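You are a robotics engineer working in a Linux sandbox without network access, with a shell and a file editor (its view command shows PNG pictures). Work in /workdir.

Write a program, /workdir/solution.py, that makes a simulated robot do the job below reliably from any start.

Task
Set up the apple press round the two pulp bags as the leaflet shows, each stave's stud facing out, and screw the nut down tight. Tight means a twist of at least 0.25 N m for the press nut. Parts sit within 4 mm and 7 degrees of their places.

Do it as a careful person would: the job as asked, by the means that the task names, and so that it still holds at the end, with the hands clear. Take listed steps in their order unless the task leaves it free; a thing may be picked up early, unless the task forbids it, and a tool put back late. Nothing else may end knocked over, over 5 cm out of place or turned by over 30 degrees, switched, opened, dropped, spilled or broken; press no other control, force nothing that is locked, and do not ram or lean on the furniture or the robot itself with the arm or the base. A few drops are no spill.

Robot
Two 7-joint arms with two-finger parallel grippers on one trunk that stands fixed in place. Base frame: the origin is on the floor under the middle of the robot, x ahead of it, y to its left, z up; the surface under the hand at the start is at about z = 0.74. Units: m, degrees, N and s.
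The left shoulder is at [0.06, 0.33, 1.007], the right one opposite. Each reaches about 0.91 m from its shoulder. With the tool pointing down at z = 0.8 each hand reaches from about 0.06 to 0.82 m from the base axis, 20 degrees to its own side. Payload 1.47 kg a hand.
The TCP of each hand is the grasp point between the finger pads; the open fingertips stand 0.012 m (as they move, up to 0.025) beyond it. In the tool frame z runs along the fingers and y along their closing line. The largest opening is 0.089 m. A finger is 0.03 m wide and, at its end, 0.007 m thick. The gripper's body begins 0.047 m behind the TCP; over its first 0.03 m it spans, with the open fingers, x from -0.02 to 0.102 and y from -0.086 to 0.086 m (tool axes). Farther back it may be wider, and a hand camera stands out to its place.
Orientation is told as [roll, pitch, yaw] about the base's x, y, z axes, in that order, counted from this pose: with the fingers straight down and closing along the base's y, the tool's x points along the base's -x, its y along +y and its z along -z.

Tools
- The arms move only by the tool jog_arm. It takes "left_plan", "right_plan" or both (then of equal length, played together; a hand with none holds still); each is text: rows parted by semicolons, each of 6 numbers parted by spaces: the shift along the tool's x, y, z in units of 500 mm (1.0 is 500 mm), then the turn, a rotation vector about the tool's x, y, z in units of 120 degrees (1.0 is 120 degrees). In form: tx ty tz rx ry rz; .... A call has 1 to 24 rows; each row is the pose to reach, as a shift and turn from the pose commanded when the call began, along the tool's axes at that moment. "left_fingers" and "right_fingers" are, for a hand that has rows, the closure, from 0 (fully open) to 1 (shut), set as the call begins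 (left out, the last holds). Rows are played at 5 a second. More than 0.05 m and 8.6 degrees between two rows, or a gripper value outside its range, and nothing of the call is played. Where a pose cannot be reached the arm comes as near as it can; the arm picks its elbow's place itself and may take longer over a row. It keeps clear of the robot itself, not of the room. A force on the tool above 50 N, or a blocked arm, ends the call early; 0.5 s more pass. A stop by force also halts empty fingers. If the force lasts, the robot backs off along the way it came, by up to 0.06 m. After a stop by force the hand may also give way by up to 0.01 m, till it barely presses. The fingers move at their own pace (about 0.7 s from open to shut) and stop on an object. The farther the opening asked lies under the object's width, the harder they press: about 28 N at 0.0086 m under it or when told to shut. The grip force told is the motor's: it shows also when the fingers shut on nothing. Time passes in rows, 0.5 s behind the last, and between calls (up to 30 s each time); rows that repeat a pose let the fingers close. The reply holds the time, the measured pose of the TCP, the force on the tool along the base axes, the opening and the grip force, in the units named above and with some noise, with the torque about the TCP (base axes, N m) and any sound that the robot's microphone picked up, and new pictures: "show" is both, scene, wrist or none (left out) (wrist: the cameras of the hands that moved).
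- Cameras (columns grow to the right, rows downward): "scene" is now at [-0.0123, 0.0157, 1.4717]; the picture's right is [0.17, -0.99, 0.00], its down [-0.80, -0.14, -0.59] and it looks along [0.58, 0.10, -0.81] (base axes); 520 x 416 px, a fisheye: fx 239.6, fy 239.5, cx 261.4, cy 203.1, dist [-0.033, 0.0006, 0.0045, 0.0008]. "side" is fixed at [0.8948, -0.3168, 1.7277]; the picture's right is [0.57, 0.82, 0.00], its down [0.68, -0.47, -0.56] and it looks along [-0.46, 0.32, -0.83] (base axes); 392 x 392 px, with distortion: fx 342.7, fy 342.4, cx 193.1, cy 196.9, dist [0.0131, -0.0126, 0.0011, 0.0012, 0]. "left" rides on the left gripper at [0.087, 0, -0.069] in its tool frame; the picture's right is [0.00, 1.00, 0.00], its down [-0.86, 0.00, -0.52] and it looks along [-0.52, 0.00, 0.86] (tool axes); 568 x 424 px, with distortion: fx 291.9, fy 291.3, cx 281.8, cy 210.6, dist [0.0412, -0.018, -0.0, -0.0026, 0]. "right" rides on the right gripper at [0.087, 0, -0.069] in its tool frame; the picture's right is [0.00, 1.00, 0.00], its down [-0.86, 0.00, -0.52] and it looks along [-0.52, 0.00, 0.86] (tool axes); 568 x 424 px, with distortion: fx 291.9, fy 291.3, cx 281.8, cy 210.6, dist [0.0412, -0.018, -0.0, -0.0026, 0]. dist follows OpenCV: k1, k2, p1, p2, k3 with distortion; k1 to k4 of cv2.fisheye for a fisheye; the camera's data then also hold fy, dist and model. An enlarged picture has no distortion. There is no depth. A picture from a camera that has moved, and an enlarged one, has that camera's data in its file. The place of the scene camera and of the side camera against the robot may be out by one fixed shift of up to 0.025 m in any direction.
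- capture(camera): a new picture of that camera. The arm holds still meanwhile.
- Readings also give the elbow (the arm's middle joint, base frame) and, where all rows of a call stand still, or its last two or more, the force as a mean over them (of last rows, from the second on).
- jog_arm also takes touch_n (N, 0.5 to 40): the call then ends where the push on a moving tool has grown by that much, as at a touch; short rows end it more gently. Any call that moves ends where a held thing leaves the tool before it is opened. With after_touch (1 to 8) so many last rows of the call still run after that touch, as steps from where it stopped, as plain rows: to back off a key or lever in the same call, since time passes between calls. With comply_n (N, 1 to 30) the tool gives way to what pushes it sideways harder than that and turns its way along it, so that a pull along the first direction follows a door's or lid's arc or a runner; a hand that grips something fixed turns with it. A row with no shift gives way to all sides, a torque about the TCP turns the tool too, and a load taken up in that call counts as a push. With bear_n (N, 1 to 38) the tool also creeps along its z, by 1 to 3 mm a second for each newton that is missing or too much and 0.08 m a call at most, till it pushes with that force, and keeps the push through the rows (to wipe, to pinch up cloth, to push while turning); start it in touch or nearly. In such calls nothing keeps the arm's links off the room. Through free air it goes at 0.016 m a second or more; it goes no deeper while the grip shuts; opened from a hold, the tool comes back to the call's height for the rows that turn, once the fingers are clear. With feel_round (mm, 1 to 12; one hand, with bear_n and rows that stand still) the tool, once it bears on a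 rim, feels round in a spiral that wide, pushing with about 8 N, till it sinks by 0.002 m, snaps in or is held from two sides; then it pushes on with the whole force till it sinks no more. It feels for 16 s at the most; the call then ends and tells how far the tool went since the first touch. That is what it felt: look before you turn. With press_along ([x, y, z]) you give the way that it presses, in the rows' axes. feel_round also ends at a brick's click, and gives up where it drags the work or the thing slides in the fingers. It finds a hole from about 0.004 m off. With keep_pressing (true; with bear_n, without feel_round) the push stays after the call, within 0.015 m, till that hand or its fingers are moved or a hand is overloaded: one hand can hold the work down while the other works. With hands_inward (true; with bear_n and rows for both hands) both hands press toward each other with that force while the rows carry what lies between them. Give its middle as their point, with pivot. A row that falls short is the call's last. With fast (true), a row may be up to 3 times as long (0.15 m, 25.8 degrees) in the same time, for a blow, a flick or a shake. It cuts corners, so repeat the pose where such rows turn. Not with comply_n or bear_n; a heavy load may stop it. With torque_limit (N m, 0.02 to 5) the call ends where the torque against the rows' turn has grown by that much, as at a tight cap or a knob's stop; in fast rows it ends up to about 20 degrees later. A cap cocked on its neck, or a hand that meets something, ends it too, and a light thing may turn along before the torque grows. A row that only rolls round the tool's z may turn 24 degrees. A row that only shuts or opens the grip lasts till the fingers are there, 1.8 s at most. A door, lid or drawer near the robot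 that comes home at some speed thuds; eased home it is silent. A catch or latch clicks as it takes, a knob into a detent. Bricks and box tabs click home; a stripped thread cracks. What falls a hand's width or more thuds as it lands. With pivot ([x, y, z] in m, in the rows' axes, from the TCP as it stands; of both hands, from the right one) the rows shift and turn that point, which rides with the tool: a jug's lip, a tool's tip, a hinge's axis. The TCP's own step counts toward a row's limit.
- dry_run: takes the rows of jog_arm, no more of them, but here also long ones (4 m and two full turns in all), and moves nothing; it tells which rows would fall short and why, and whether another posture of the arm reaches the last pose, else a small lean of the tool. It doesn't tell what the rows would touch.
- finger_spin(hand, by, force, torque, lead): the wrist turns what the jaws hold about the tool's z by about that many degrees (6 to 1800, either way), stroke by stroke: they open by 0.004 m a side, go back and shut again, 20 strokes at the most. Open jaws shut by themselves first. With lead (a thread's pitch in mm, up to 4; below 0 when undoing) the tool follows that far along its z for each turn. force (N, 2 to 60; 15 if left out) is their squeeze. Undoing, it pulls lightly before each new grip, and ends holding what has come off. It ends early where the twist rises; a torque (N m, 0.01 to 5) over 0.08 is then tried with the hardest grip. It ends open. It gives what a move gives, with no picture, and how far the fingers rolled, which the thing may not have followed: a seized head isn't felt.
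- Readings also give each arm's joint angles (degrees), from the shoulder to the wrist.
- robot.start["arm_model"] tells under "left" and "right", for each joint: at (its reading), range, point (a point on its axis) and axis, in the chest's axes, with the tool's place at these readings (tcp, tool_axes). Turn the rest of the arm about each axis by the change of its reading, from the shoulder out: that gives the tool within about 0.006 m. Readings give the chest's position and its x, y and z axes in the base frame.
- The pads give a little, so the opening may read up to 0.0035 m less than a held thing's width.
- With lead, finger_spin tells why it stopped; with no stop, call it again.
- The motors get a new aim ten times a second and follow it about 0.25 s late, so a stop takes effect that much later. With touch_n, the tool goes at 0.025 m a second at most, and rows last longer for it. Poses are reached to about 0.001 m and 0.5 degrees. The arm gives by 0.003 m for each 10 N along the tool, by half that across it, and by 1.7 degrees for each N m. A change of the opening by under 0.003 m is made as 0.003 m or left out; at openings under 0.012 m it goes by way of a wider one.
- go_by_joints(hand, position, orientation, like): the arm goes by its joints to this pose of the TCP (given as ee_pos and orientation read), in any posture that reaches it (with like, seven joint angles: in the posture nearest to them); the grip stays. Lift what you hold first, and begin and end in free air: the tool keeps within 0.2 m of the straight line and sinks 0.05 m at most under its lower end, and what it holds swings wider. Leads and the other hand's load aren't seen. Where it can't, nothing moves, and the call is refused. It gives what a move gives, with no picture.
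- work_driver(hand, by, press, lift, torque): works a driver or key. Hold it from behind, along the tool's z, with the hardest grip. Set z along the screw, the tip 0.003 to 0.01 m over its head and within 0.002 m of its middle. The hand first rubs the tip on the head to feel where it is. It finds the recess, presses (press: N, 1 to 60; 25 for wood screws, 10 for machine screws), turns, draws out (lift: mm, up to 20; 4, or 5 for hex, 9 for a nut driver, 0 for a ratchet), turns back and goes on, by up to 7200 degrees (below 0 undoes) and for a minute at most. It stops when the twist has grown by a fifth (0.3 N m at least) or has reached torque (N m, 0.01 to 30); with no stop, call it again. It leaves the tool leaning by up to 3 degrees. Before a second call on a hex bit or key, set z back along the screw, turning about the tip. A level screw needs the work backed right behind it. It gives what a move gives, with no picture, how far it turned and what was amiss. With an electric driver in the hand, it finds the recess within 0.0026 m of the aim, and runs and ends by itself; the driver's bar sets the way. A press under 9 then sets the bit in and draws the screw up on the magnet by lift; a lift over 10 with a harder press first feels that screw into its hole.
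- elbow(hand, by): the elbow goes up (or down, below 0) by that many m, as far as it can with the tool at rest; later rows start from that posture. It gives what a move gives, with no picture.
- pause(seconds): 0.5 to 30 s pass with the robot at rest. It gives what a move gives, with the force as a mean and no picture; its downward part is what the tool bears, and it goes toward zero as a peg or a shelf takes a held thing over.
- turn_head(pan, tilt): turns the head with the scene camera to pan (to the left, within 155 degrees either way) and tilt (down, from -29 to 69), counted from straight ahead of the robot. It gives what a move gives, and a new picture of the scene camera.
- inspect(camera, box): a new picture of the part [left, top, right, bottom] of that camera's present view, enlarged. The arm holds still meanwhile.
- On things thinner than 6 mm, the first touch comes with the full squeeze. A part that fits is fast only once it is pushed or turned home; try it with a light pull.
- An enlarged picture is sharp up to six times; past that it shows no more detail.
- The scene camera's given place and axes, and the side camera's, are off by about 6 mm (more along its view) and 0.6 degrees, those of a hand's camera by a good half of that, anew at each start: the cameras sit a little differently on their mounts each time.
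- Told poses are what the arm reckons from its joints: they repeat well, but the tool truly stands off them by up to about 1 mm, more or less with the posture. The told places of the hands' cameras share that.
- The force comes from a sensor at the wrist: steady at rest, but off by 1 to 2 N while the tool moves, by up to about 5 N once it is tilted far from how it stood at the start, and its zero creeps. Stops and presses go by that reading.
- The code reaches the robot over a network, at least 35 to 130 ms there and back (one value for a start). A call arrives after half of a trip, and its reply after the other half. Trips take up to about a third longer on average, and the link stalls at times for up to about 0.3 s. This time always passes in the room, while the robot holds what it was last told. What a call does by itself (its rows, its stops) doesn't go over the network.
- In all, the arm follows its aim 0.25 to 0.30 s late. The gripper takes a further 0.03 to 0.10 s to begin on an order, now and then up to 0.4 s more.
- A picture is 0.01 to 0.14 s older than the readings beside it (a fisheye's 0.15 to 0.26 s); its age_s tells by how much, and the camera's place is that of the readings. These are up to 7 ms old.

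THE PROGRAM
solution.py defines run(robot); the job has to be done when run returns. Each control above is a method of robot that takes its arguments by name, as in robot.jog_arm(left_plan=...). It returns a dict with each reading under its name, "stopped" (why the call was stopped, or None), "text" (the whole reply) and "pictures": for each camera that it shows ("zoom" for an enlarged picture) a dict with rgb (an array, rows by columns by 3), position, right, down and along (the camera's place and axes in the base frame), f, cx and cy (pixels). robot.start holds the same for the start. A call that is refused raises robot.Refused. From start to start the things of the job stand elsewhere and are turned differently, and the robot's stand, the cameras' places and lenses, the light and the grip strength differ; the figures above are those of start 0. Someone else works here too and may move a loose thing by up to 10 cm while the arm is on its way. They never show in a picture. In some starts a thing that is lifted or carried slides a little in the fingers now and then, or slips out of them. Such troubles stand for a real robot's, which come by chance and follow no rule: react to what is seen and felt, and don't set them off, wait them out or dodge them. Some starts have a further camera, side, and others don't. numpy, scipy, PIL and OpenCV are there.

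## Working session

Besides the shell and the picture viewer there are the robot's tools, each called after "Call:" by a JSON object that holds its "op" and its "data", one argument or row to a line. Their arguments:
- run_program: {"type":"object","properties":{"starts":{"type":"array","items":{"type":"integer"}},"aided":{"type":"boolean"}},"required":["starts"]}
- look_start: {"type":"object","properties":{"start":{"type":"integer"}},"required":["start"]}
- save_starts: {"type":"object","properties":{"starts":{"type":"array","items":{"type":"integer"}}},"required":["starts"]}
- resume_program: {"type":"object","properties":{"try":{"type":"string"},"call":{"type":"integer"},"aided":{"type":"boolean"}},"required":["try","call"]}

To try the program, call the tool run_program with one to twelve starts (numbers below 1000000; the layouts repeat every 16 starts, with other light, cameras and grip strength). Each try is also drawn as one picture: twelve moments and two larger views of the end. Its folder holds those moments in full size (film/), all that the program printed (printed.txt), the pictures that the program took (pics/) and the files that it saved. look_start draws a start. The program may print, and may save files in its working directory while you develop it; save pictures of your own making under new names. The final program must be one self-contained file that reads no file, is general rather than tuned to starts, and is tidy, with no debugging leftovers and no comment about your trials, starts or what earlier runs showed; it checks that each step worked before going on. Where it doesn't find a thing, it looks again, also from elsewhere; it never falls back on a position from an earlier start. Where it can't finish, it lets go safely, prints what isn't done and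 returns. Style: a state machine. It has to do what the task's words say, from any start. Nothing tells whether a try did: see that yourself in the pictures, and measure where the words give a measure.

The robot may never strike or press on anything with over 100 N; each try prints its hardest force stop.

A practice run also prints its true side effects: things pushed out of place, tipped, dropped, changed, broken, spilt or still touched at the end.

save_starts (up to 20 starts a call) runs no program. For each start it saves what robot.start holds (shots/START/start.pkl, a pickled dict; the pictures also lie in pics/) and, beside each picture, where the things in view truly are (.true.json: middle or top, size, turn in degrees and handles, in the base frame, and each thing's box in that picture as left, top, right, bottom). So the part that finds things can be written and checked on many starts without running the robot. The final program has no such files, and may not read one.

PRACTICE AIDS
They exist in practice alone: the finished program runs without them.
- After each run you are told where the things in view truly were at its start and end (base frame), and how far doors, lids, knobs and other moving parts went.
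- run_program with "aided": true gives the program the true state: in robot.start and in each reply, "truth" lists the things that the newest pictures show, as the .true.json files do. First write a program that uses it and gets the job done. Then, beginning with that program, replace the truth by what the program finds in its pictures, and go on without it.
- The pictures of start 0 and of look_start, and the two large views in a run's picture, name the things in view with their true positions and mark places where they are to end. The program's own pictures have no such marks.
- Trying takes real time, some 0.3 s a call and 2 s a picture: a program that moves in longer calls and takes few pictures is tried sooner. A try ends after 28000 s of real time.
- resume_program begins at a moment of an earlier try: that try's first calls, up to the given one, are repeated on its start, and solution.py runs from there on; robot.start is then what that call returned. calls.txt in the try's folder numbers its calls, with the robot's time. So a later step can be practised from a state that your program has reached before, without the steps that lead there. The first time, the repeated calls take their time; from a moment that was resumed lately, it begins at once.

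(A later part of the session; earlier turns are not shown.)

View /workdir/tmp/a.png

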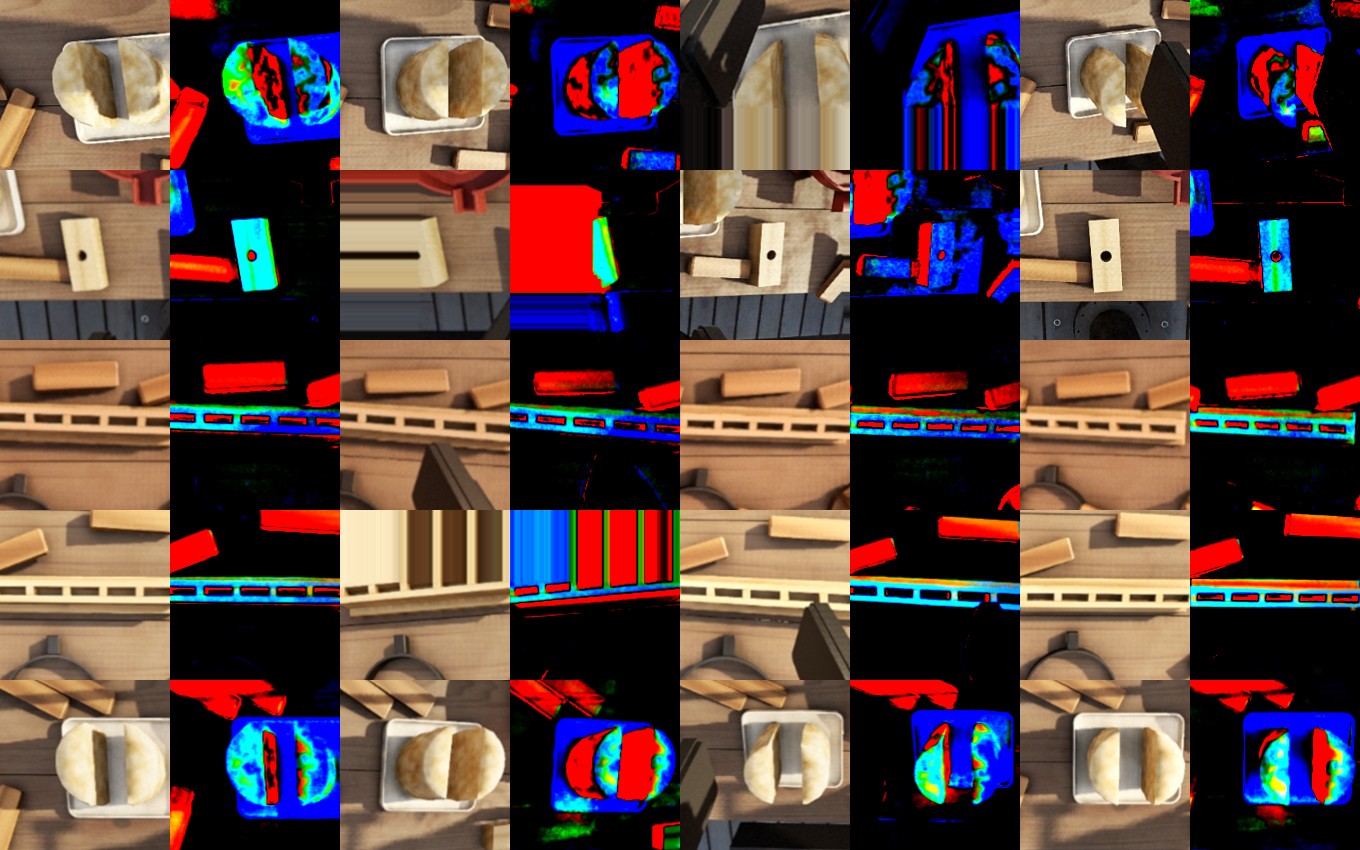

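```bash
cd /workdir && ls src dev tmp | head -150 && wc -l src/*.py && cat src/d_search.py
```

```text
dev:
basic.py
bench.py
benchall.sh
build.py
cal.py
calls.py
dev_run.py
drops.py
ed.py
ends.py
kin0.py
layouts.py
lean.py
lg.sh
lib.py
loads.py
looks.py
maps.py
mock.py
mocks.sh
mont.py
mosaics.py
pics.py
pix.py
pixprep.py
pixscore.py
sb.sh
slides.py
snap.py
src_before_tidy
stress.py
tilts.py
times.py
tools.py
top.py

src:
a_geometry.py
b_models.py
c_views.py
d_search.py
e_kinds.py
f_bench.py
g_arms.py
h_plans.py
i_job.py
z_run.py

tmp:
a.png
all.py
b.png
ba.py
c.png
cal.pkl
cal.py
cal_030_start1.pkl
cal_030_start2.pkl
cal_032_start100.pkl
cal_032_start101.pkl
cal_032_start102.pkl
cal_032_start103.pkl
cal_032_start104.pkl
cal_032_start105.pkl
cal_032_start106.pkl
cal_032_start107.pkl
cal_032_start108.pkl
cal_032_start109.pkl
cal_032_start110.pkl
cal_032_start111.pkl
cal_033_start208.pkl
cal_033_start210.pkl
cal_033_start211.pkl
cal_033_start212.pkl
cal_033_start214.pkl
cal_033_start215.pkl
cal_034_start209.pkl
cal_034_start216.pkl
cal_034_start217.pkl
cal_034_start218.pkl
cal_034_start219.pkl
cal_034_start220.pkl
cal_034_start221.pkl
cal_034_start223.pkl
cal_034_start226.pkl
cal_034_start230.pkl
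cal_037_start213.pkl
cal_037_start222.pkl
cal_037_start224.pkl
cal_037_start225.pkl
cal_037_start227.pkl
cal_037_start228.pkl
cal_037_start232.pkl
cal_037_start233.pkl
cal_037_start238.pkl
cal_037_start239.pkl
cal_038_start300.pkl
cal_038_start301.pkl
cal_038_start302.pkl
cal_038_start303.pkl
cal_038_start304.pkl
cal_038_start305.pkl
cal_038_start306.pkl
cal_038_start307.pkl
cal_038_start308.pkl
cal_038_start309.pkl
cal_041_start310.pkl
cal_041_start311.pkl
cal_041_start312.pkl
cal_041_start313.pkl
cal_041_start314.pkl
cal_041_start315.pkl
cal_041_start316.pkl
cal_041_start317.pkl
cal_041_start318.pkl
cal_041_start319.pkl
cal_047_start401.pkl
cal_047_start402.pkl
cal_047_start410.pkl
cal_047_start414.pkl
cal_047_start415.pkl
cal_047_start423.pkl
cal_047_start431.pkl
cal_047_start439.pkl
cal_047_start443.pkl
cal_047_start446.pkl
cal_047_start470.pkl
cal_047_start492.pkl
col.py
d.png
d1.py
d2.py
d3.py
d4.py
d5.py
d6.py
d7.py
delta0.pkl
det16.pkl
det17.pkl
det18.pkl
det19.pkl
det20.pkl
det21.pkl
det22.pkl
det23.pkl
det24.pkl
det25.pkl
det26.pkl
   215 src/a_geometry.py
   136 src/b_models.py
   253 src/c_views.py
   172 src/d_search.py
   143 src/e_kinds.py
   240 src/f_bench.py
   512 src/g_arms.py
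   255 src/h_plans.py
   520 src/i_job.py
     4 src/z_run.py
  2450 total


# ---------------------------------------------------------------- finding things by their colours

WOOD, PALE, RED, WHITE, GREY = np.eye(5, dtype=np.float32)
CELL = 4 * MM


def tones(rgb, glare=0.0):
    """Redness, yellowness and lightness on a log scale; `glare` undoes how a camera flattens bright colours."""
    rgb = np.clip(rgb, 0, 255)
    red, green, blue = np.moveaxis(np.log(rgb + 6) - glare * np.log(1 - rgb / 262), -1, 0)
    return np.stack([red - green, green - blue, (red + green + blue) / 3])


def commonest_colour(views):
    """The bench's colour as these views show most of it."""
    spots = np.mgrid[0.3:0.7:0.01, -0.55:0.55:0.01, TABLE:TABLE + 0.5].reshape(3, -1).T
    found = np.vstack([sample(view.smooth, view.project(spots[view.shows(spots)])[0][None])[0] for view in views])
    hues, near = tones(found)[:2].T, np.full(len(found), True)
    for within in (0.12, 0.08):
        near = np.linalg.norm(hues - np.median(hues[near], 0), axis=1) < within
    return np.median(found[near], 0)


def relative_tones(view, rgb):
    """Tones of rows of pixels against the bench's commonest colour."""
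    return tones(rgb) - tones(view.camera.bench_colour)[:, None, None]


def bare_bench(view):
    """The bench's colour round each pixel, in sun or shade: a median of the pixels nearby that may be bench.

    The other pixels' votes cancel out, but for a few that go to the commonest colour. An enlarged picture
    may be full of wooden parts, so nothing there counts as bench that is as yellow as they are.
    """
    scale = max(view.pose[2, 3] - TABLE, 0.1) / (6 * MM * view.f)
    cells = cv2.resize(view.smooth, None, fx=scale, fy=scale, interpolation=cv2.INTER_AREA)
    red, yellow, light = relative_tones(view, cells)
    yellowest = 0.04 if view.f > 1.05 * view.camera.f else 0.22
    is_bench = (abs(red - 0.3 * yellow) < 0.06) & (abs(light - 3 * yellow) < 0.45)
    is_bench &= (yellow > -0.22) & (yellow < yellowest)
    others = np.resize([*[[0] * 3, [255] * 3] * 3, view.camera.bench_colour], cells.shape)
    votes = np.where(is_bench[..., None], cells, others).round().astype(np.uint8)
    return cv2.resize(np.float32(cv2.medianBlur(votes, 33)), view.size.tolist())


def silhouette(view, solids, T, grow):
    mask = np.zeros(view.size[::-1], np.uint8)
    for piece in solids.pieces:
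        corners, depth = view.project(place(T, piece))
        if (depth > 0.01).any():
            cv2.fillConvexPoly(mask, cv2.convexHull(corners[depth > 0.01].round().astype(np.int32)), 1)
    return cv2.dilate(mask, np.ones((2 * grow + 1,) * 2)) > 0


@functools.lru_cache(20)
def colours(view):
    """How much each pixel looks like each colour."""
    def ramp(x, start, end):
        return np.clip((x - start) / (end - start), 0, 1)
    bench = bare_bench(view)
    red, yellow, _ = tones(view.smooth, 0.2) - tones(bench, 0.2)
    wood = (ramp(yellow + 0.6 * red, 0.115, 0.215) * ramp(red - 0.45 * yellow, -0.25, -0.15)
            * ramp(red - yellow, 0.35, 0.2))
    red, yellow, light = tones(view.smooth) - tones(bench)
    pale = ramp(light, 0.1, 0.4) * ramp(red, 0.0, -0.07) * ramp(yellow - red, 0.02, 0.08)
    white = ramp(light, -0.3, 0.0) * ramp(red + yellow, -0.08, -0.16)
    grey = ramp(red + yellow, -0.08, -0.22) * ramp(light, 0.2, 0.0)
    return np.dstack([wood, pale, ramp(red - yellow, 0.15, 0.4), white, grey]).astype(np.float16)


def unexplained(view, colour, known):
    """A colour's share in each pixel and that pixel's weight, leaving out the fingers and known parts.

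    Grey counts in thin lines only.
    """
    maps = colours(view).astype(np.float32)
    share, weight = maps @ colour, np.float32(~silhouette(view, fingers(whole_mm(view.opening)), view.tool, 4))
    if colour is GREY:
        share = cv2.morphologyEx(share, cv2.MORPH_TOPHAT, np.ones((int(view.f / 12),) * 2))
    for part in known:
        mask = silhouette(view, *part.body, 1)
        weight[mask] *= np.clip(1 - maps[mask] @ (part.kind.colour > 0), 0, 1)
    return np.dstack([share * weight, weight])


def coverage(shape, T, colour, views, blockers, alike=()):
    """The share of a shape that has its colour just inside its edges, and not from alike bodies behind it."""
    points, found = place(T, shape.points - 2 * MM * unit(shape.normals + shape.others)), []
    for view in views:
        seen = points[view.shows(points, 3, blockers)]
        columns, rows = view.project(seen)[0].round().astype(int).T
        own = view.shows(2 * seen - view.pose[:3, 3], 3, alike)
        found += list(colours(view)[rows, columns] @ colour * own)
    return sum(found) / (len(found) + 1)


class Rest:
    """A way for a shape to lie over the origin, and the turns to try it in.

    The part of the shape that tells it best lies higher than `above` and at an x under `before`.
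    """

    def __init__(self, shape, span, step, tipped=np.eye(4), height=0.0, above=0.0, before=1.0):
        middle, lowest = place(tipped, shape.middle), place(tipped, shape.corners)[:, 2].min()
        self.shape, self.pose = shape, shift(-middle[0], -middle[1], height - lowest) @ tipped
        self.yaws, self.above, self.before = np.arange(0, span, step) - span // 2, above, before

    def probes(self):
        """Some points inside the shape, and some a little outside that it seldom covers from above."""
        points = self.shape.scatter(20000, 8 * MM)
        points = points[(place(self.pose, points)[:, 2] > self.above) & (points[:, 0] < self.before)]
        distance = self.shape.distance(points)
        inside, outside = points[distance < -0.5 * MM], points[(distance > 3 * MM) & (distance < 8 * MM)][:600]
        eyes = place(inverse(self.pose), level(circle(0.25, 8, 22), 0.45))
        covered = np.mean([self.shape.hides(eye, 2 * outside - eye) for eye in eyes], 0)
        return place(self.pose, inside[:48]), place(self.pose, outside[covered < 0.55][:64])


class Space:
    """A grid over a part of the bench that tells in what share of the views each cell has a colour."""

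    def __init__(self, views, low, high, colour, known):
        self.low = np.array([*low, TABLE])
        self.size = np.ceil(np.subtract(high, low) / CELL).astype(int)
        self.maps = [(view, unexplained(view, colour, known)) for view in views]
        self.layers = {}

    def layer(self, k):
        if k not in self.layers:
            grid = np.array([[0, CELL, self.low[0]], [CELL, 0, self.low[1]], [0, 0, TABLE + k * CELL], [0, 0, 1]])
            total = sum(cv2.warpPerspective(maps, view.lens @ inverse(view.pose)[:3] @ grid, self.size[::-1].tolist(),
                                            flags=cv2.INTER_LINEAR | cv2.WARP_INVERSE_MAP) for view, maps in self.maps)
            self.layers[k] = total[..., 0] / (total[..., 1] + 0.5)
        return self.layers[k]

    def likeness(self, inside, outside):
        """For each place on the bench, how full of the colour the inside probes are and how free the others."""
        edge = int(abs(np.vstack([inside, outside])).max() / CELL) + 2
        shares = np.zeros((2, *self.size + 2 * edge), np.float32)
        for share, points in zip(shares, (inside, outside)):
            for i, j, k in np.round(points / CELL).astype(int):
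                share[edge - i:, edge - j:][:self.size[0], :self.size[1]] += self.layer(k)
            share /= len(points)
        return (shares[0] ** 2 * (1 - shares[1]))[edge:-edge, edge:-edge]

    def guesses(self, rests):
        """The likeliest places for a shape in turn, each as a list of poses with the best first."""
        stances = [turn(Z, yaw) @ rest.pose for rest in rests for yaw in rest.yaws]
        maps, best = np.empty((len(stances), *self.size), np.float16), 0
        for k, (rest, yaw) in enumerate((rest, yaw) for rest in rests for yaw in rest.yaws):
            maps[k] = likeness = self.likeness(*(turned(points, yaw) for points in rest.probes))
            best = np.maximum(best, likeness)
        peaks = np.argwhere((best == ndimage.maximum_filter(best, 5)) & (best > 0.05))
        for peak in sorted(peaks, key=lambda peak: -best[tuple(peak)]):
            corner = np.maximum(peak - 2, 0)
            near = maps[:, corner[0]:peak[0] + 3, corner[1]:peak[1] + 3]
            poses = []
            for k in np.argsort(-near.max((1, 2)))[:12]:
                cell = corner + np.unravel_index(near[k].argmax(), near[k].shape)
                poses.append(shift(self.low + [*cell * CELL, 0]) @ stances[k])
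            yield poses


def best_views(views, point, count):
    """The views that show a point largest and nearest to their middle."""
    def merit(view):
        x = place(inverse(view.pose), point)
        return view.f * x[2] / (x @ x)
    return sorted((view for view in views if view.shows(point[None])[0]), key=merit, reverse=True)[:count]
```

```bash
cd /workdir && cat src/a_geometry.py src/b_models.py src/c_views.py
```

```text
"""Sets up the apple press: bags, ten staves, hoop, half plates, bridge, washer and nut.

Parts are found by colour in the hand cameras' pictures and measured by fitting the edges of their
models. Lying staves are passed from hand to hand to stand them up. Lengths are in metres, angles
in degrees unless named otherwise, and poses are 4 x 4 matrices in the base frame.
"""
import collections
import contextlib
import enum
import functools
import itertools

import cv2
import numpy as np
from scipy import ndimage
from scipy.spatial import ConvexHull
from scipy.spatial.transform import Rotation

MM = 0.001
X, Y, Z = np.eye(3)
TABLE = 0.74
EVEN_STEPS = 1.2207440846 ** -np.arange(1, 4)


# ---------------------------------------------------------------- poses

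def turn(axis, degrees):
    """Pose that turns about an axis through the origin."""
    return pose(Rotation.from_rotvec(np.radians(degrees) * np.asarray(axis, float)).as_matrix())


def pose(axes=np.eye(3), origin=(0, 0, 0)):
    T = np.eye(4)
    T[:3, :3], T[:3, 3] = axes, origin
    return T


def shift(*by):
    return pose(origin=np.ravel(by))


def frame(origin, y, z):
    """Pose with the given z axis and a y axis as near to y as can be."""
    z = unit(z)
    x = unit(np.cross(y, z))
    return pose(np.column_stack([x, np.cross(z, x), z]), origin)


def twist(x):
    """Pose from a shift and a rotation vector in radians."""
    return pose(Rotation.from_rotvec(x[3:]).as_matrix(), x[:3])


def untwist(T):
    return np.concatenate([T[:3, 3], Rotation.from_matrix(T[:3, :3]).as_rotvec()])


def inverse(T):
    return pose(T[:3, :3].T, -T[:3, :3].T @ T[:3, 3])


def place(T, points):
    return np.asarray(points) @ T[:3, :3].T + T[:3, 3]


def unit(v):
    v = np.asarray(v, float)
    return v / np.maximum(np.linalg.norm(v, axis=-1, keepdims=True), 1e-12)


def apart(A, B):
    """Distance and angle between two poses."""
    x = untwist(inverse(A) @ B)
    return np.linalg.norm(x[:3]), np.degrees(np.linalg.norm(x[3:]))


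def heading(T):
    return np.degrees(np.arctan2(T[1, 0], T[0, 0]))


def raised(T, by):
    return shift(0, 0, by) @ T


def backed(tool, by):
    return tool @ shift(0, 0, -by)


def on_table(x, y, yaw, height=0.0):
    return shift(x, y, TABLE + height) @ turn(Z, yaw)


# ---------------------------------------------------------------- shapes (given in millimetres)

def rectangle(x0, x1, y0, y1):
    return np.array([(x0, y0), (x1, y0), (x1, y1), (x0, y1)], float)


def circle(radius, corners=32, first=0.0):
    a = np.radians(first + np.arange(corners) * 360 / corners)
    return radius * np.column_stack([np.cos(a), np.sin(a)])


def level(outline, z):
    return np.column_stack([outline, np.full(len(outline), z)])


def prism(outline, z0, z1):
    return np.vstack([level(outline, z0), level(outline, z1)])


def box(x0, x1, y0, y1, z0, z1):
    return prism(rectangle(x0, x1, y0, y1), z0, z1)


def ring(inner, outer, z0, z1, pieces):
    """A ring as convex pieces."""
    a, b = circle(inner, pieces), circle(outer, pieces)
    return [prism(np.array([a[k - 1], b[k - 1], b[k], a[k]]), z0, z1) for k in range(pieces)]


def spaced(a, b, step):
    """Points evenly spread inside a line."""
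    n = max(1, round(np.linalg.norm(b - a) / step))
    return a + (np.arange(n)[:, None] + 0.5) / n * (b - a)


def hull_edges(corners):
    """The edges of a convex solid: both ends, and the normals of the two faces that meet."""
    hull = ConvexHull(corners)
    for i, (triangle, beside) in enumerate(zip(hull.simplices, hull.neighbors)):
        for k, j in enumerate(beside):
            n, m = hull.equations[i, :3], hull.equations[j, :3]
            if i < j and n @ m < 0.9999:
                yield corners[triangle[k - 1]], corners[triangle[k - 2]], n, m


def rim_edges(outline, z, hole=False):
    """The edges round a level top face, or round a hole in it."""
    corners = level(outline, z)
    for a, b in zip(corners, np.roll(corners, -1, 0)):
        yield a, b, Z, unit(np.cross(b - a, Z)) * (-1 if hole else 1)


class Solids:
    """A union of convex solids, held as their faces' planes."""

    def __init__(self, pieces):
        self.pieces = [np.asarray(p) * MM for p in pieces]
        self.corners = np.vstack(self.pieces)
        self.low, self.high = self.corners.min(0), self.corners.max(0)
        self.middle = (self.low + self.high) / 2
        self.radius = np.linalg.norm(self.corners - self.middle, axis=1).max()
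        planes = [np.unique(ConvexHull(p).equations.round(6) + 0.0, axis=0) for p in self.pieces]
        self.planes = np.vstack(planes)
        self.first = np.cumsum([0] + [len(p) for p in planes[:-1]])

    def distance(self, points):
        """How far points lie outside, at the least; below zero inside."""
        d = points @ self.planes[:, :3].T + self.planes[:, 3]
        return np.maximum.reduceat(d, self.first, axis=-1).min(-1)

    def hides(self, eye, points, shrink=0.4 * MM):
        """Which points the solids hide from the eye."""
        at_eye = self.planes[:, :3] @ eye + self.planes[:, 3] + shrink
        rate = (points - eye) @ self.planes[:, :3].T
        t = -at_eye / np.where(abs(rate) < 1e-12, 1e-12, rate)
        enter = np.maximum.reduceat(np.where(rate <= -1e-12, t, 0), self.first, axis=1)
        leave = np.minimum.reduceat(np.where(rate > -1e-12, t, 1), self.first, axis=1)
        return (np.maximum(enter, 0) < np.minimum(leave, 1)).any(1)

    def skin(self):
        """Points on the solids' edges and corners."""
        lines = [spaced(a, b, 5 * MM) for p in self.pieces for a, b, _, _ in hull_edges(p)]
        return np.vstack([self.corners] + lines)

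    def scatter(self, count, beyond=0.0):
        """Points spread evenly through the solids' bounding box."""
        shares = (0.5 + np.arange(count)[:, None] * EVEN_STEPS) % 1
        return self.low - beyond + shares * (self.high - self.low + 2 * beyond)

    def core(self):
        """Some points inside the solids."""
        points = self.scatter(5000)
        return points[self.distance(points) < -0.5 * MM][:48]

    def nearest(self, points, within):
        """The least distance of any of the points, where it is under `within`."""
        near = ((points > self.low - within) & (points < self.high + within)).all(1)
        return min(within, self.distance(points[near]).min()) if near.any() else within


class Shape(Solids):
    """A part's solids, with points along the edges that a picture can show."""

    def __init__(self, pieces, edges, step=4.0):
        super().__init__(pieces)
        rows = [(p * MM, unit(b - a), n, m) for a, b, n, m in edges for p in spaced(a, b, step)]
        self.points, self.tangents, self.normals, self.others = map(np.array, zip(*rows))
        self.sharp = (self.normals * self.others).sum(1) < 0.5


def gap(solids, T, others, within):
    """The room between solids at the pose T and other (solids, pose) pairs, up to `within`."""
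    middle, back = place(T, solids.middle), inverse(T)
    for other, U in others:
        if np.linalg.norm(place(U, other.middle) - middle) < solids.radius + other.radius + within:
            across = back @ U
            corners = place(across, other.corners)
            if (corners.max(0) > solids.low - within).all() and (corners.min(0) < solids.high + within).all():
                within = solids.nearest(place(across, other.skin), within)
                within = other.nearest(place(inverse(across), solids.skin), within)
    return within


def turned(points, degrees):
    """Points turned about the z axis."""
    n = points.shape[1]
    return points @ turn(Z, degrees)[:n, :n].T


def segment(flat, depth, half_chord, corners=11):
    """Outline of the piece of a disc that lies beyond x = flat."""
    radius = (half_chord ** 2 + depth ** 2) / (2 * depth)
    a = np.linspace(-1, 1, corners) * np.arcsin(half_chord / radius)
    return radius * np.column_stack([np.cos(a), np.sin(a)]) + [flat + depth - radius, 0]


def rounded(x, y, radius):
    """Outline of a rectangle with round corners."""
    quarter = circle(radius, 12)[:4] + [x - radius, y - radius]
    return np.vstack([quarter, quarter[::-1] * [-1, 1], -quarter, quarter[::-1] * [1, -1]])


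def joined(*lists):
    return [item for items in lists for item in items]


def plain(*pieces, also=(), step=4.0):
    """A shape that shows all the edges of its pieces."""
    return Shape(pieces, joined(*map(hull_edges, pieces), also), step)


# The press stands on the table with its spout towards -x. The other parts have z up as they are
# to sit on it, and the spindle as their z axis; a stave has its stud towards x and z.
SOCKET_ANGLES = 18 + 36 * np.arange(10)
SOCKET_RADIUS, PRESS_FLOOR = 62 * MM, 36 * MM
STAVE_HALF, STUD = 56 * MM, np.array([8, 0, 26]) * MM


def press_shape():
    corner = 1 / np.cos(np.radians(18))
    edges = joined(
        *[rim_edges(turned(rectangle(56.7, 67.4, -15.3, 15.3), a), 52, hole=True) for a in SOCKET_ANGLES],
        rim_edges(circle(71.2 * corner, 10), 52), rim_edges(circle(53.3 * corner, 10), 52, hole=True),
        rim_edges(circle(102.3, 48), 54), rim_edges(circle(98.1, 48), 54, hole=True),
        list(rim_edges(rectangle(-48, 48, -6, 6), 44))[::2], rim_edges(circle(4.1, 12), 208))
    spindle = np.vstack([prism(circle(7, 12), 30, 203), level(circle(4.1, 12), 208)])
    feet = [prism(circle(12, 6) + spot, 0, 30) for spot in rectangle(-57, 57, -57, 57)]
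    return Shape([spindle, prism(circle(102, 24), 29, 36), box(-127, -100, -15, 15, 30, 47), *feet,
                  *ring(99, 102.3, 36, 54, 24), *ring(53.3 * corner, 71.2 * corner, 36, 52, 10)], edges)


def stave_shape():
    board = np.vstack([box(-5, 5, -15, 15, -53, 53), box(-3.5, 3.5, -13.5, 13.5, -56, 56)])
    stud = prism(circle(3.5, 8), 5, 11)[:, [2, 0, 1]] + [0, 0, 26]
    return Shape([board, stud], hull_edges(board), 3), Solids([board])


def hoop_shape():
    ears = [box(-9, 9, 73, 100.5, 2, 13), box(-9, 9, -100.5, -73, 2, 13)]
    edges = joined(rim_edges(circle(73.6, 96), 15.1), rim_edges(circle(70, 96), 15.1, hole=True),
                   [(a, b, -n, -m) for a, b, n, m in rim_edges(circle(73.6, 96), 0, hole=True)],
                   [(a, b, -n, -m) for a, b, n, m in rim_edges(circle(70.6, 96), 0)], *map(hull_edges, ears))
    return Shape(ring(70.6, 73.6, 0, 15.1, 24) + ears, edges)


def tray_shape():
    outer, inner = rounded(83, 70, 16), rounded(79, 66, 12)
    wall = [prism(np.array([inner[k - 1], outer[k - 1], outer[k], inner[k]]), 0, 13.5) for k in range(16)]
    return Shape([prism(outer, 0, 4), *wall], rim_edges(rounded(81, 68, 16), 13.5))


def leaflet_shape():
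    """A sheet that leans back on its stand."""
    sheet = np.array([(0, -211, 4), (0, 211, 4), (152, 211, 275), (152, -211, 275)])
    edges = [(a, b, unit([-271, 0, 152]), unit((a + b) / 2 - sheet.mean(0)))
             for a, b in zip(sheet, np.roll(sheet, -1, 0))]
    return Shape([np.vstack([sheet, level(rectangle(0, 190, -211, 211), 0)])], edges, 8)


PRESS, (STAVE, BOARD), HOOP, TRAY = press_shape(), stave_shape(), hoop_shape(), tray_shape()
SPOUT = plain(box(-126, -112, -12, 12, 32, 44))
BAG = plain(np.vstack([prism(segment(11, 37, 46.5), 0, 80), level(segment(11, 39, 49.5), 40)]))
PLATE = plain(prism(segment(9, 45, 53.2), 0, 12), box(19, 41, -34, 34, 12, 42), step=3)
BRIDGE = plain(box(-20, 20, -50, 50, 0, 24), also=rim_edges(circle(8, 16), 24, hole=True), step=3)
WASHER = plain(prism(circle(18, 32), 0, 10), also=rim_edges(circle(7.6, 16), 10, hole=True))
NUT = plain(prism(circle(15, 24), 0, 20.5), *(box(-4.6, 4.6, y * 13, y * 28.2, 6.2, 24.6) for y in (1, -1)),
            also=rim_edges(circle(7.4, 16), 20.5, hole=True), step=3)
RACK = plain(box(-14, 14, -125, 125, 8, 28), box(-24, 24, -125, 125, 0, 8), also=joined(
    *[rim_edges(rectangle(-5.5, 5.5, y - 19, y + 19), 28, hole=True) for y in range(-96, 97, 48)]))
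LEAFLET = leaflet_shape()


# ---------------------------------------------------------------- the gripper, in the tool frame

FULL_OPENING = 88.9 * MM


def fingertip(opening):
    """How far the fingertips stand beyond the TCP; the fingers swing on links."""
    return np.sqrt((55 * MM) ** 2 - (opening / 2 - 9 * MM) ** 2) - 30 * MM


def finger_pieces(millimetres):
    y, tip = millimetres / 2, fingertip(millimetres * MM) / MM
    bend = [np.interp(millimetres, (0, 17, 41, 89), at) for at in ((54, 62, 71, 87), (-39, -41, -46, -66))]
    links = np.array([(y + 14, tip - 40), bend, (50, bend[1] - 20), (12, -50), (y + 2, tip - 39)])
    one = [box(-15, 15, y, y + 6.7, tip - 39, tip), box(-9, 9, y + 6, y + 14, tip - 45, tip - 9),
           prism(links, -9, 9)[:, [2, 0, 1]]]
    return one + [piece * [1, -1, 1] for piece in one]


@functools.cache
def fingers(millimetres):
    return Solids(finger_pieces(millimetres))


@functools.cache
def gripper(millimetres):
    body = np.vstack([box(-20, 24, -52, 52, -60, -47), box(-37, 37, -45, 45, -150, -140)])
    camera = np.vstack([box(75, 110, -13, 13, -100, -65), box(30, 40, -6, 6, -128, -115)])
    return Solids(finger_pieces(millimetres) + [body, camera, box(-55, -25, -17, 17, -120, -80),
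                                                prism(circle(52, 8), -290, -150)])


def whole_mm(length):
    return int(round(length / MM))


def fingertip_shape():
    """The open fingertips' outline as the hand's own camera sees it."""
    ends = [((-15.1, 44.9, -22), (-15.1, 44.9, 7)), ((-11, 44.9, 11), (11, 44.9, 11)),
            ((15.3, 47.4, 10.2), (15.3, 51.1, 10.2)), ((15.3, 52.15, -2), (15.3, 52.15, 7.2))]
    edges = [(*np.multiply(pair, [1, side, 1]), X, Z) for pair in ends for side in (1, -1)]
    return Shape(finger_pieces(89), edges, 2.5)


FINGERTIPS = fingertip_shape()


# ---------------------------------------------------------------- pictures and edge fitting

class Camera:
    """A hand camera: where it sits on the tool, and how it shows colours."""

    def __init__(self, picture, tool):
        axes = np.column_stack([picture['right'], picture['down'], picture['along']])
        self.mount = self.told = inverse(tool) @ pose(Rotation.from_matrix(axes).as_matrix(), picture['position'])
        self.f, self.centre = picture['f'], np.array([picture['cx'], picture['cy']])
        self.size = np.array(picture['rgb'].shape[1::-1])
        self.bench_colour = None

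    def learn_colours(self, views):
        self.bench_colour = commonest_colour(views)
        colours.cache_clear()

    def aimed(self, eye, target, yaw, above=6):
        """Tool pose that shows the target a little above the picture's middle, turned by yaw."""
        along, up = unit(np.subtract(target, eye)), turn(Z, yaw)[:3, 1] + 0.01 * Z
        return frame(eye, np.cross(along, up), along) @ turn(X, -above) @ inverse(self.mount)

    def window(self, tool, target, radius):
        """The part of the picture that holds a ball round the target."""
        x = place(inverse(tool @ self.mount), target)
        half = np.clip(radius / x[2] * self.f / self.size[1], 1 / 12, 1 / 2) * self.size
        middle = np.clip(x[:2] / x[2] * self.f + self.centre, half, self.size - half)
        return np.concatenate([middle - half, middle + half]).round().astype(int).tolist()


class View:
    """One picture without distortion, with the state of the hand that took it."""

    def __init__(self, picture, camera, tool, opening):
        self.camera, self.tool, self.opening = camera, tool, opening
        self.f, self.centre = picture['f'], np.array([picture['cx'], picture['cy']])
        self.rgb = picture['rgb']
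        self.size = np.array(self.rgb.shape[1::-1])
        self.lens = np.array([[self.f, 0, self.centre[0]], [0, self.f, self.centre[1]], [0, 0, 1]])
        if 'dist' in picture:
            given = self.lens.copy()
            given[1, 1] = picture['fy']
            maps = cv2.initUndistortRectifyMap(given, np.asarray(picture['dist']), None, self.lens,
                                               self.size.tolist(), cv2.CV_32FC1)
            self.rgb = cv2.remap(self.rgb, *maps, cv2.INTER_CUBIC, borderMode=cv2.BORDER_REPLICATE)

    def smooth(self):
        return cv2.GaussianBlur(self.rgb.astype(np.float32), (0, 0), 0.6)

    @property
    def pose(self):
        return self.tool @ self.camera.mount

    def project(self, points):
        """Pixels and depths of points in the base frame."""
        q = place(inverse(self.pose), points)
        return q[..., :2] / np.maximum(q[..., 2:], 1e-3) * self.f + self.centre, q[..., 2]

    def frames(self, points, border):
        pixels, depth = self.project(points)
        return (depth > 0.02) & (pixels > border).all(-1) & (pixels < self.size - 1 - border).all(-1)

    def shows(self, points, border=3, blockers=()):
        """Which points are in the picture, and not behind the own fingers or a blocker."""
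        seen, eye = self.frames(points, border), self.pose[:3, 3]
        for solids, T in [(fingers(whole_mm(self.opening)), self.tool), *blockers]:
            rays, to_middle = unit(points - eye), place(T, solids.middle) - eye
            near = seen & (np.linalg.norm(np.cross(rays, to_middle), axis=-1) < solids.radius)
            if near.any():
                seen[near] = ~solids.hides(place(inverse(T), eye), place(inverse(T), points[near]))
        return seen


def sample(image, pixels):
    pixels = pixels.astype(np.float32)
    return cv2.remap(image, pixels[..., 0], pixels[..., 1], cv2.INTER_LINEAR,
                     borderMode=cv2.BORDER_REPLICATE)


def find_edges(view, pixels, along, reach):
    """For each pixel, the offset across `along` to the best edge within reach, and its contrast."""
    step = max(0.5, reach / 10)
    offsets = step * np.arange(-np.ceil(reach / step) - 2, np.ceil(reach / step) + 3)
    across = along[:, ::-1] * [-1, 1]
    line = pixels[:, None] + offsets[:, None] * across[:, None]
    colour = sum(sample(view.smooth, line + s * along[:, None]) for s in (-1.5, 0, 1.5)) / 3
    change = colour[:, 2:] - colour[:, :-2]
    grey = change.mean(2, keepdims=True)
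    slope = np.sqrt(grey[..., 0] ** 2 + 3 * ((change - grey) ** 2).sum(2))
    slope /= colour.mean((1, 2))[:, None] + 25
    before, peak, after = slope[:, :-2], slope[:, 1:-1], slope[:, 2:]
    offsets = offsets[2:-2]
    merit = np.sqrt(peak) * (peak >= before) * (peak > after) * np.exp(-0.8 * (offsets / reach) ** 2)
    i, k = np.arange(len(pixels)), merit.argmax(1)
    bend = np.minimum(before[i, k] - 2 * peak[i, k] + after[i, k], -1e-9)
    offset = offsets[k] + step * np.clip((before[i, k] - after[i, k]) / (2 * bend), -0.5, 0.5)
    return offset, peak[i, k] * (merit[i, k] > 0)


def visible_edges(shape, T, view, blockers):
    """Which of the shape's edge points a view should show."""
    eye = place(inverse(T), view.pose[:3, 3])
    sight = unit(eye - shape.points)
    one, other = (sight * shape.normals).sum(1), (sight * shape.others).sum(1)
    seen = (np.maximum(one, other) > 0.12) & (shape.sharp | (np.minimum(one, other) < 0.15))
    seen &= abs((sight * shape.tangents).sum(1)) < 0.93
    if seen.any():
        seen[seen] = ~shape.hides(eye, shape.points[seen])
        seen[seen] = view.shows(place(T, shape.points[seen]), 5, blockers)
    return seen


class Match:
    """How the edges in one view lie against a shape's edges, as weighted linear equations.

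    `rows @ x = gaps` asks for the twist x of the shape, in its own frame, that closes the gaps.
    """

    def __init__(self, shape, T, view, reach, seen):
        points, tangents = shape.points[seen], shape.tangents[seen]
        pixels, depth = view.project(place(T, points))
        along = unit(view.project(place(T, points + 0.1 * MM * tangents))[0] - pixels)
        pixel = np.median(depth) / view.f
        reach = max(reach, 1.5 * pixel)
        offset, contrast = find_edges(view, pixels, along, reach / pixel)
        across = along[:, ::-1] * [-1, 1]
        slant = (across * (pixels - view.centre)).sum(1) / view.f
        normal = np.column_stack([across, -slant]) @ (inverse(T) @ view.pose)[:3, :3].T
        self.rows = np.hstack([normal, np.cross(points, normal)])
        self.gaps, self.directions = offset * depth / view.f, abs(tangents).argmax(1)
        clear = np.clip((contrast - 0.02) / 0.06, 0, 1)
        self.scale = max(0.5 * pixel, 0.3 * reach)
        self.trust = clear / (1.5 * pixel + 0.4 * MM) ** 2
        self.agreement = clear * np.exp(-0.5 * (self.gaps / (0.6 * pixel + 0.3 * MM)) ** 2)


def solve_matches(matches, maps, spread, towards):
    """Robust least squares for unknowns x with a prior; `maps` give each match's twist from x."""
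    rows = np.vstack([m.rows @ A for m, A in zip(matches, maps)])
    gaps, trust = (np.concatenate([getattr(m, k) for m in matches]) for k in ('gaps', 'trust'))
    scale = np.concatenate([np.full(len(m.gaps), m.scale) for m in matches])
    prior, x = spread ** -2.0, np.zeros(len(spread))
    for widen in (2.0, 1.4, 1.0, 1.0):
        weight = trust / (1 + ((rows @ x - gaps) / (widen * scale)) ** 2) ** 2
        information = rows.T @ (rows * weight[:, None]) + np.diag(prior)
        x = np.linalg.solve(information, rows.T @ (weight * gaps) + prior * towards)
    return x


def spread(x, y, z, about_x, about_y, about_z):
    """How far a pose may be out along and about its own axes (millimetres, degrees)."""
    return np.concatenate([np.array([x, y, z]) * MM, np.radians([about_x, about_y, about_z])]) + 1e-6


class Fit:
    """A shape's pose fitted to the edges in some views.

    `due` counts the edge points to be seen along each of the shape's axes, and `found` those that were.
    `cover` is for the share of the shape that has the right colour. The `allowed` spread is along the
    shape's own axes, or else along the bench's. Each view may be shifted by some `play`, as its arm stands off.
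    """

    def __init__(self, shape, guess, views, allowed, reaches=(4, 2.5, 1.5, 1), blockers=(), play=0.5, own=True):
        self.pose, self.cover, self.found, self.due = guess, 0.0, np.zeros(3), np.zeros(3)
        slips, axes = np.zeros((len(views), 3)), adjoint(np.eye(4) if own else pose(guess[:3, :3].T))
        for k, reach in enumerate([*reaches, reaches[-1]]):
            if k in (0, len(reaches) - 1):
                seen = [visible_edges(shape, self.pose, view, blockers) for view in views]
            used = [i for i in range(len(views)) if seen[i].sum() > 3]
            if not used:
                return
            matches = [Match(shape, self.pose @ shift(slips[i]), views[i], reach * MM, seen[i]) for i in used]
            maps = np.tile(axes @ np.eye(6, 6 + slips.size), (len(used), 1, 1))
            for A, i in zip(maps, used):
                A[:3, 6 + 3 * i:9 + 3 * i] = np.eye(3)
            spreads = np.concatenate([allowed, np.full(slips.size, play * MM)])
            towards = np.concatenate([untwist(inverse(self.pose) @ guess) @ axes, -slips.ravel()])
            x = solve_matches(matches, maps, spreads, towards)
            self.pose = self.pose @ twist(axes @ x[:6])
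            slips += x[6:].reshape(-1, 3)
        for match in matches:
            self.found += np.bincount(match.directions, match.agreement, 3)
            self.due += np.bincount(match.directions, minlength=3)

    @property
    def count(self):
        return self.due.sum()

    @property
    def quality(self):
        return self.found.sum() / (self.count + 8)

    @property
    def merit(self):
        return self.quality + self.cover

    def convinces(self, quality):
        return self.quality > quality and self.cover > (0.2 if self.quality > quality + 0.1 else 0.4)


def favouring(fit, others, bonus):
    """The best fit, where the others have to beat the first by a bonus."""
    return max([fit, *others], key=lambda other: other.merit + bonus * (other is fit))


def adjoint(T):
    """Matrix that takes a twist in the frame T to the frame that T is given in."""
    A = np.kron(np.eye(2), T[:3, :3])
    A[:3, 3:] = np.cross(T[:3, 3], T[:3, :3].T).T
    return A


def press_fit(guess, view, blockers=()):
    """The press as one view shows it. Its edges run close together, so this starts from all round the guess."""
    fits = []
    for by in level(np.vstack([(0, 0), circle(4, 6), circle(8, 12)]), 0) * MM:
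        fits.append(Fit(PRESS, shift(by) @ guess, [view], spread(2, 2, 0.5, 0.01, 0.01, 1), (2.5, 2, 1.5, 1), blockers))
        if fits[-1].quality > 0.7:
            break
    return max(fits, key=lambda fit: fit.quality)


def calibrate(press, views):
    """Fits the cameras' mounts by the open fingers, and then together with the press's pose."""
    cameras = list(dict.fromkeys(view.camera for view in views))
    spreads = np.concatenate([spread(10, 10, 0.3, 0.02, 0.02, 5),
                              np.tile(spread(4, 4, 4, 0.4, 0.4, 0.4), len(cameras)),
                              np.tile(spread(0.5, 0.5, 0.5, 0.05, 0.05, 0.05), len(views))])
    press = guess = on_table(*press[:2, 3], heading(press))
    state = np.zeros((len(spreads) // 6, 6))
    mounts, slips = state[1:1 + len(cameras)], state[1 + len(cameras):]
    for camera in cameras:
        camera.mount = camera.told
    for step, reach in enumerate((8, 6, 4, 3, 2, 1.5, 1.5, 1, 1, 1, 1, 1)):
        if step in (5, 9):
            slips[:] = [untwist(inverse(press) @ press_fit(press, view).pose) for view in views]
        matches, maps = [], []
        for i, view in enumerate(views):
            shown = [(FINGERTIPS, view.tool, []), (PRESS, press @ twist(slips[i]), [0, 1 + len(cameras) + i])]
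            for shape, T, moves in shown[:1 + (step >= 5)]:
                seen = visible_edges(shape, T, view, ()) if moves else view.frames(place(T, shape.points), 5)
                if seen.sum() > 3:
                    blocks = np.zeros((len(state), 6, 6))
                    blocks[moves], blocks[1 + cameras.index(view.camera)] = np.eye(6), -adjoint(inverse(T) @ view.pose)
                    matches.append(Match(shape, T, view, reach * MM, seen))
                    maps.append(np.hstack(blocks))
        state += solve_matches(matches, maps, spreads, -state.ravel()).reshape(-1, 6)
        press = guess @ twist(state[0])
        for camera, change in zip(cameras, mounts):
            camera.mount = camera.told @ twist(change)
    return press, np.concatenate([m.agreement for m in matches]).mean()
```

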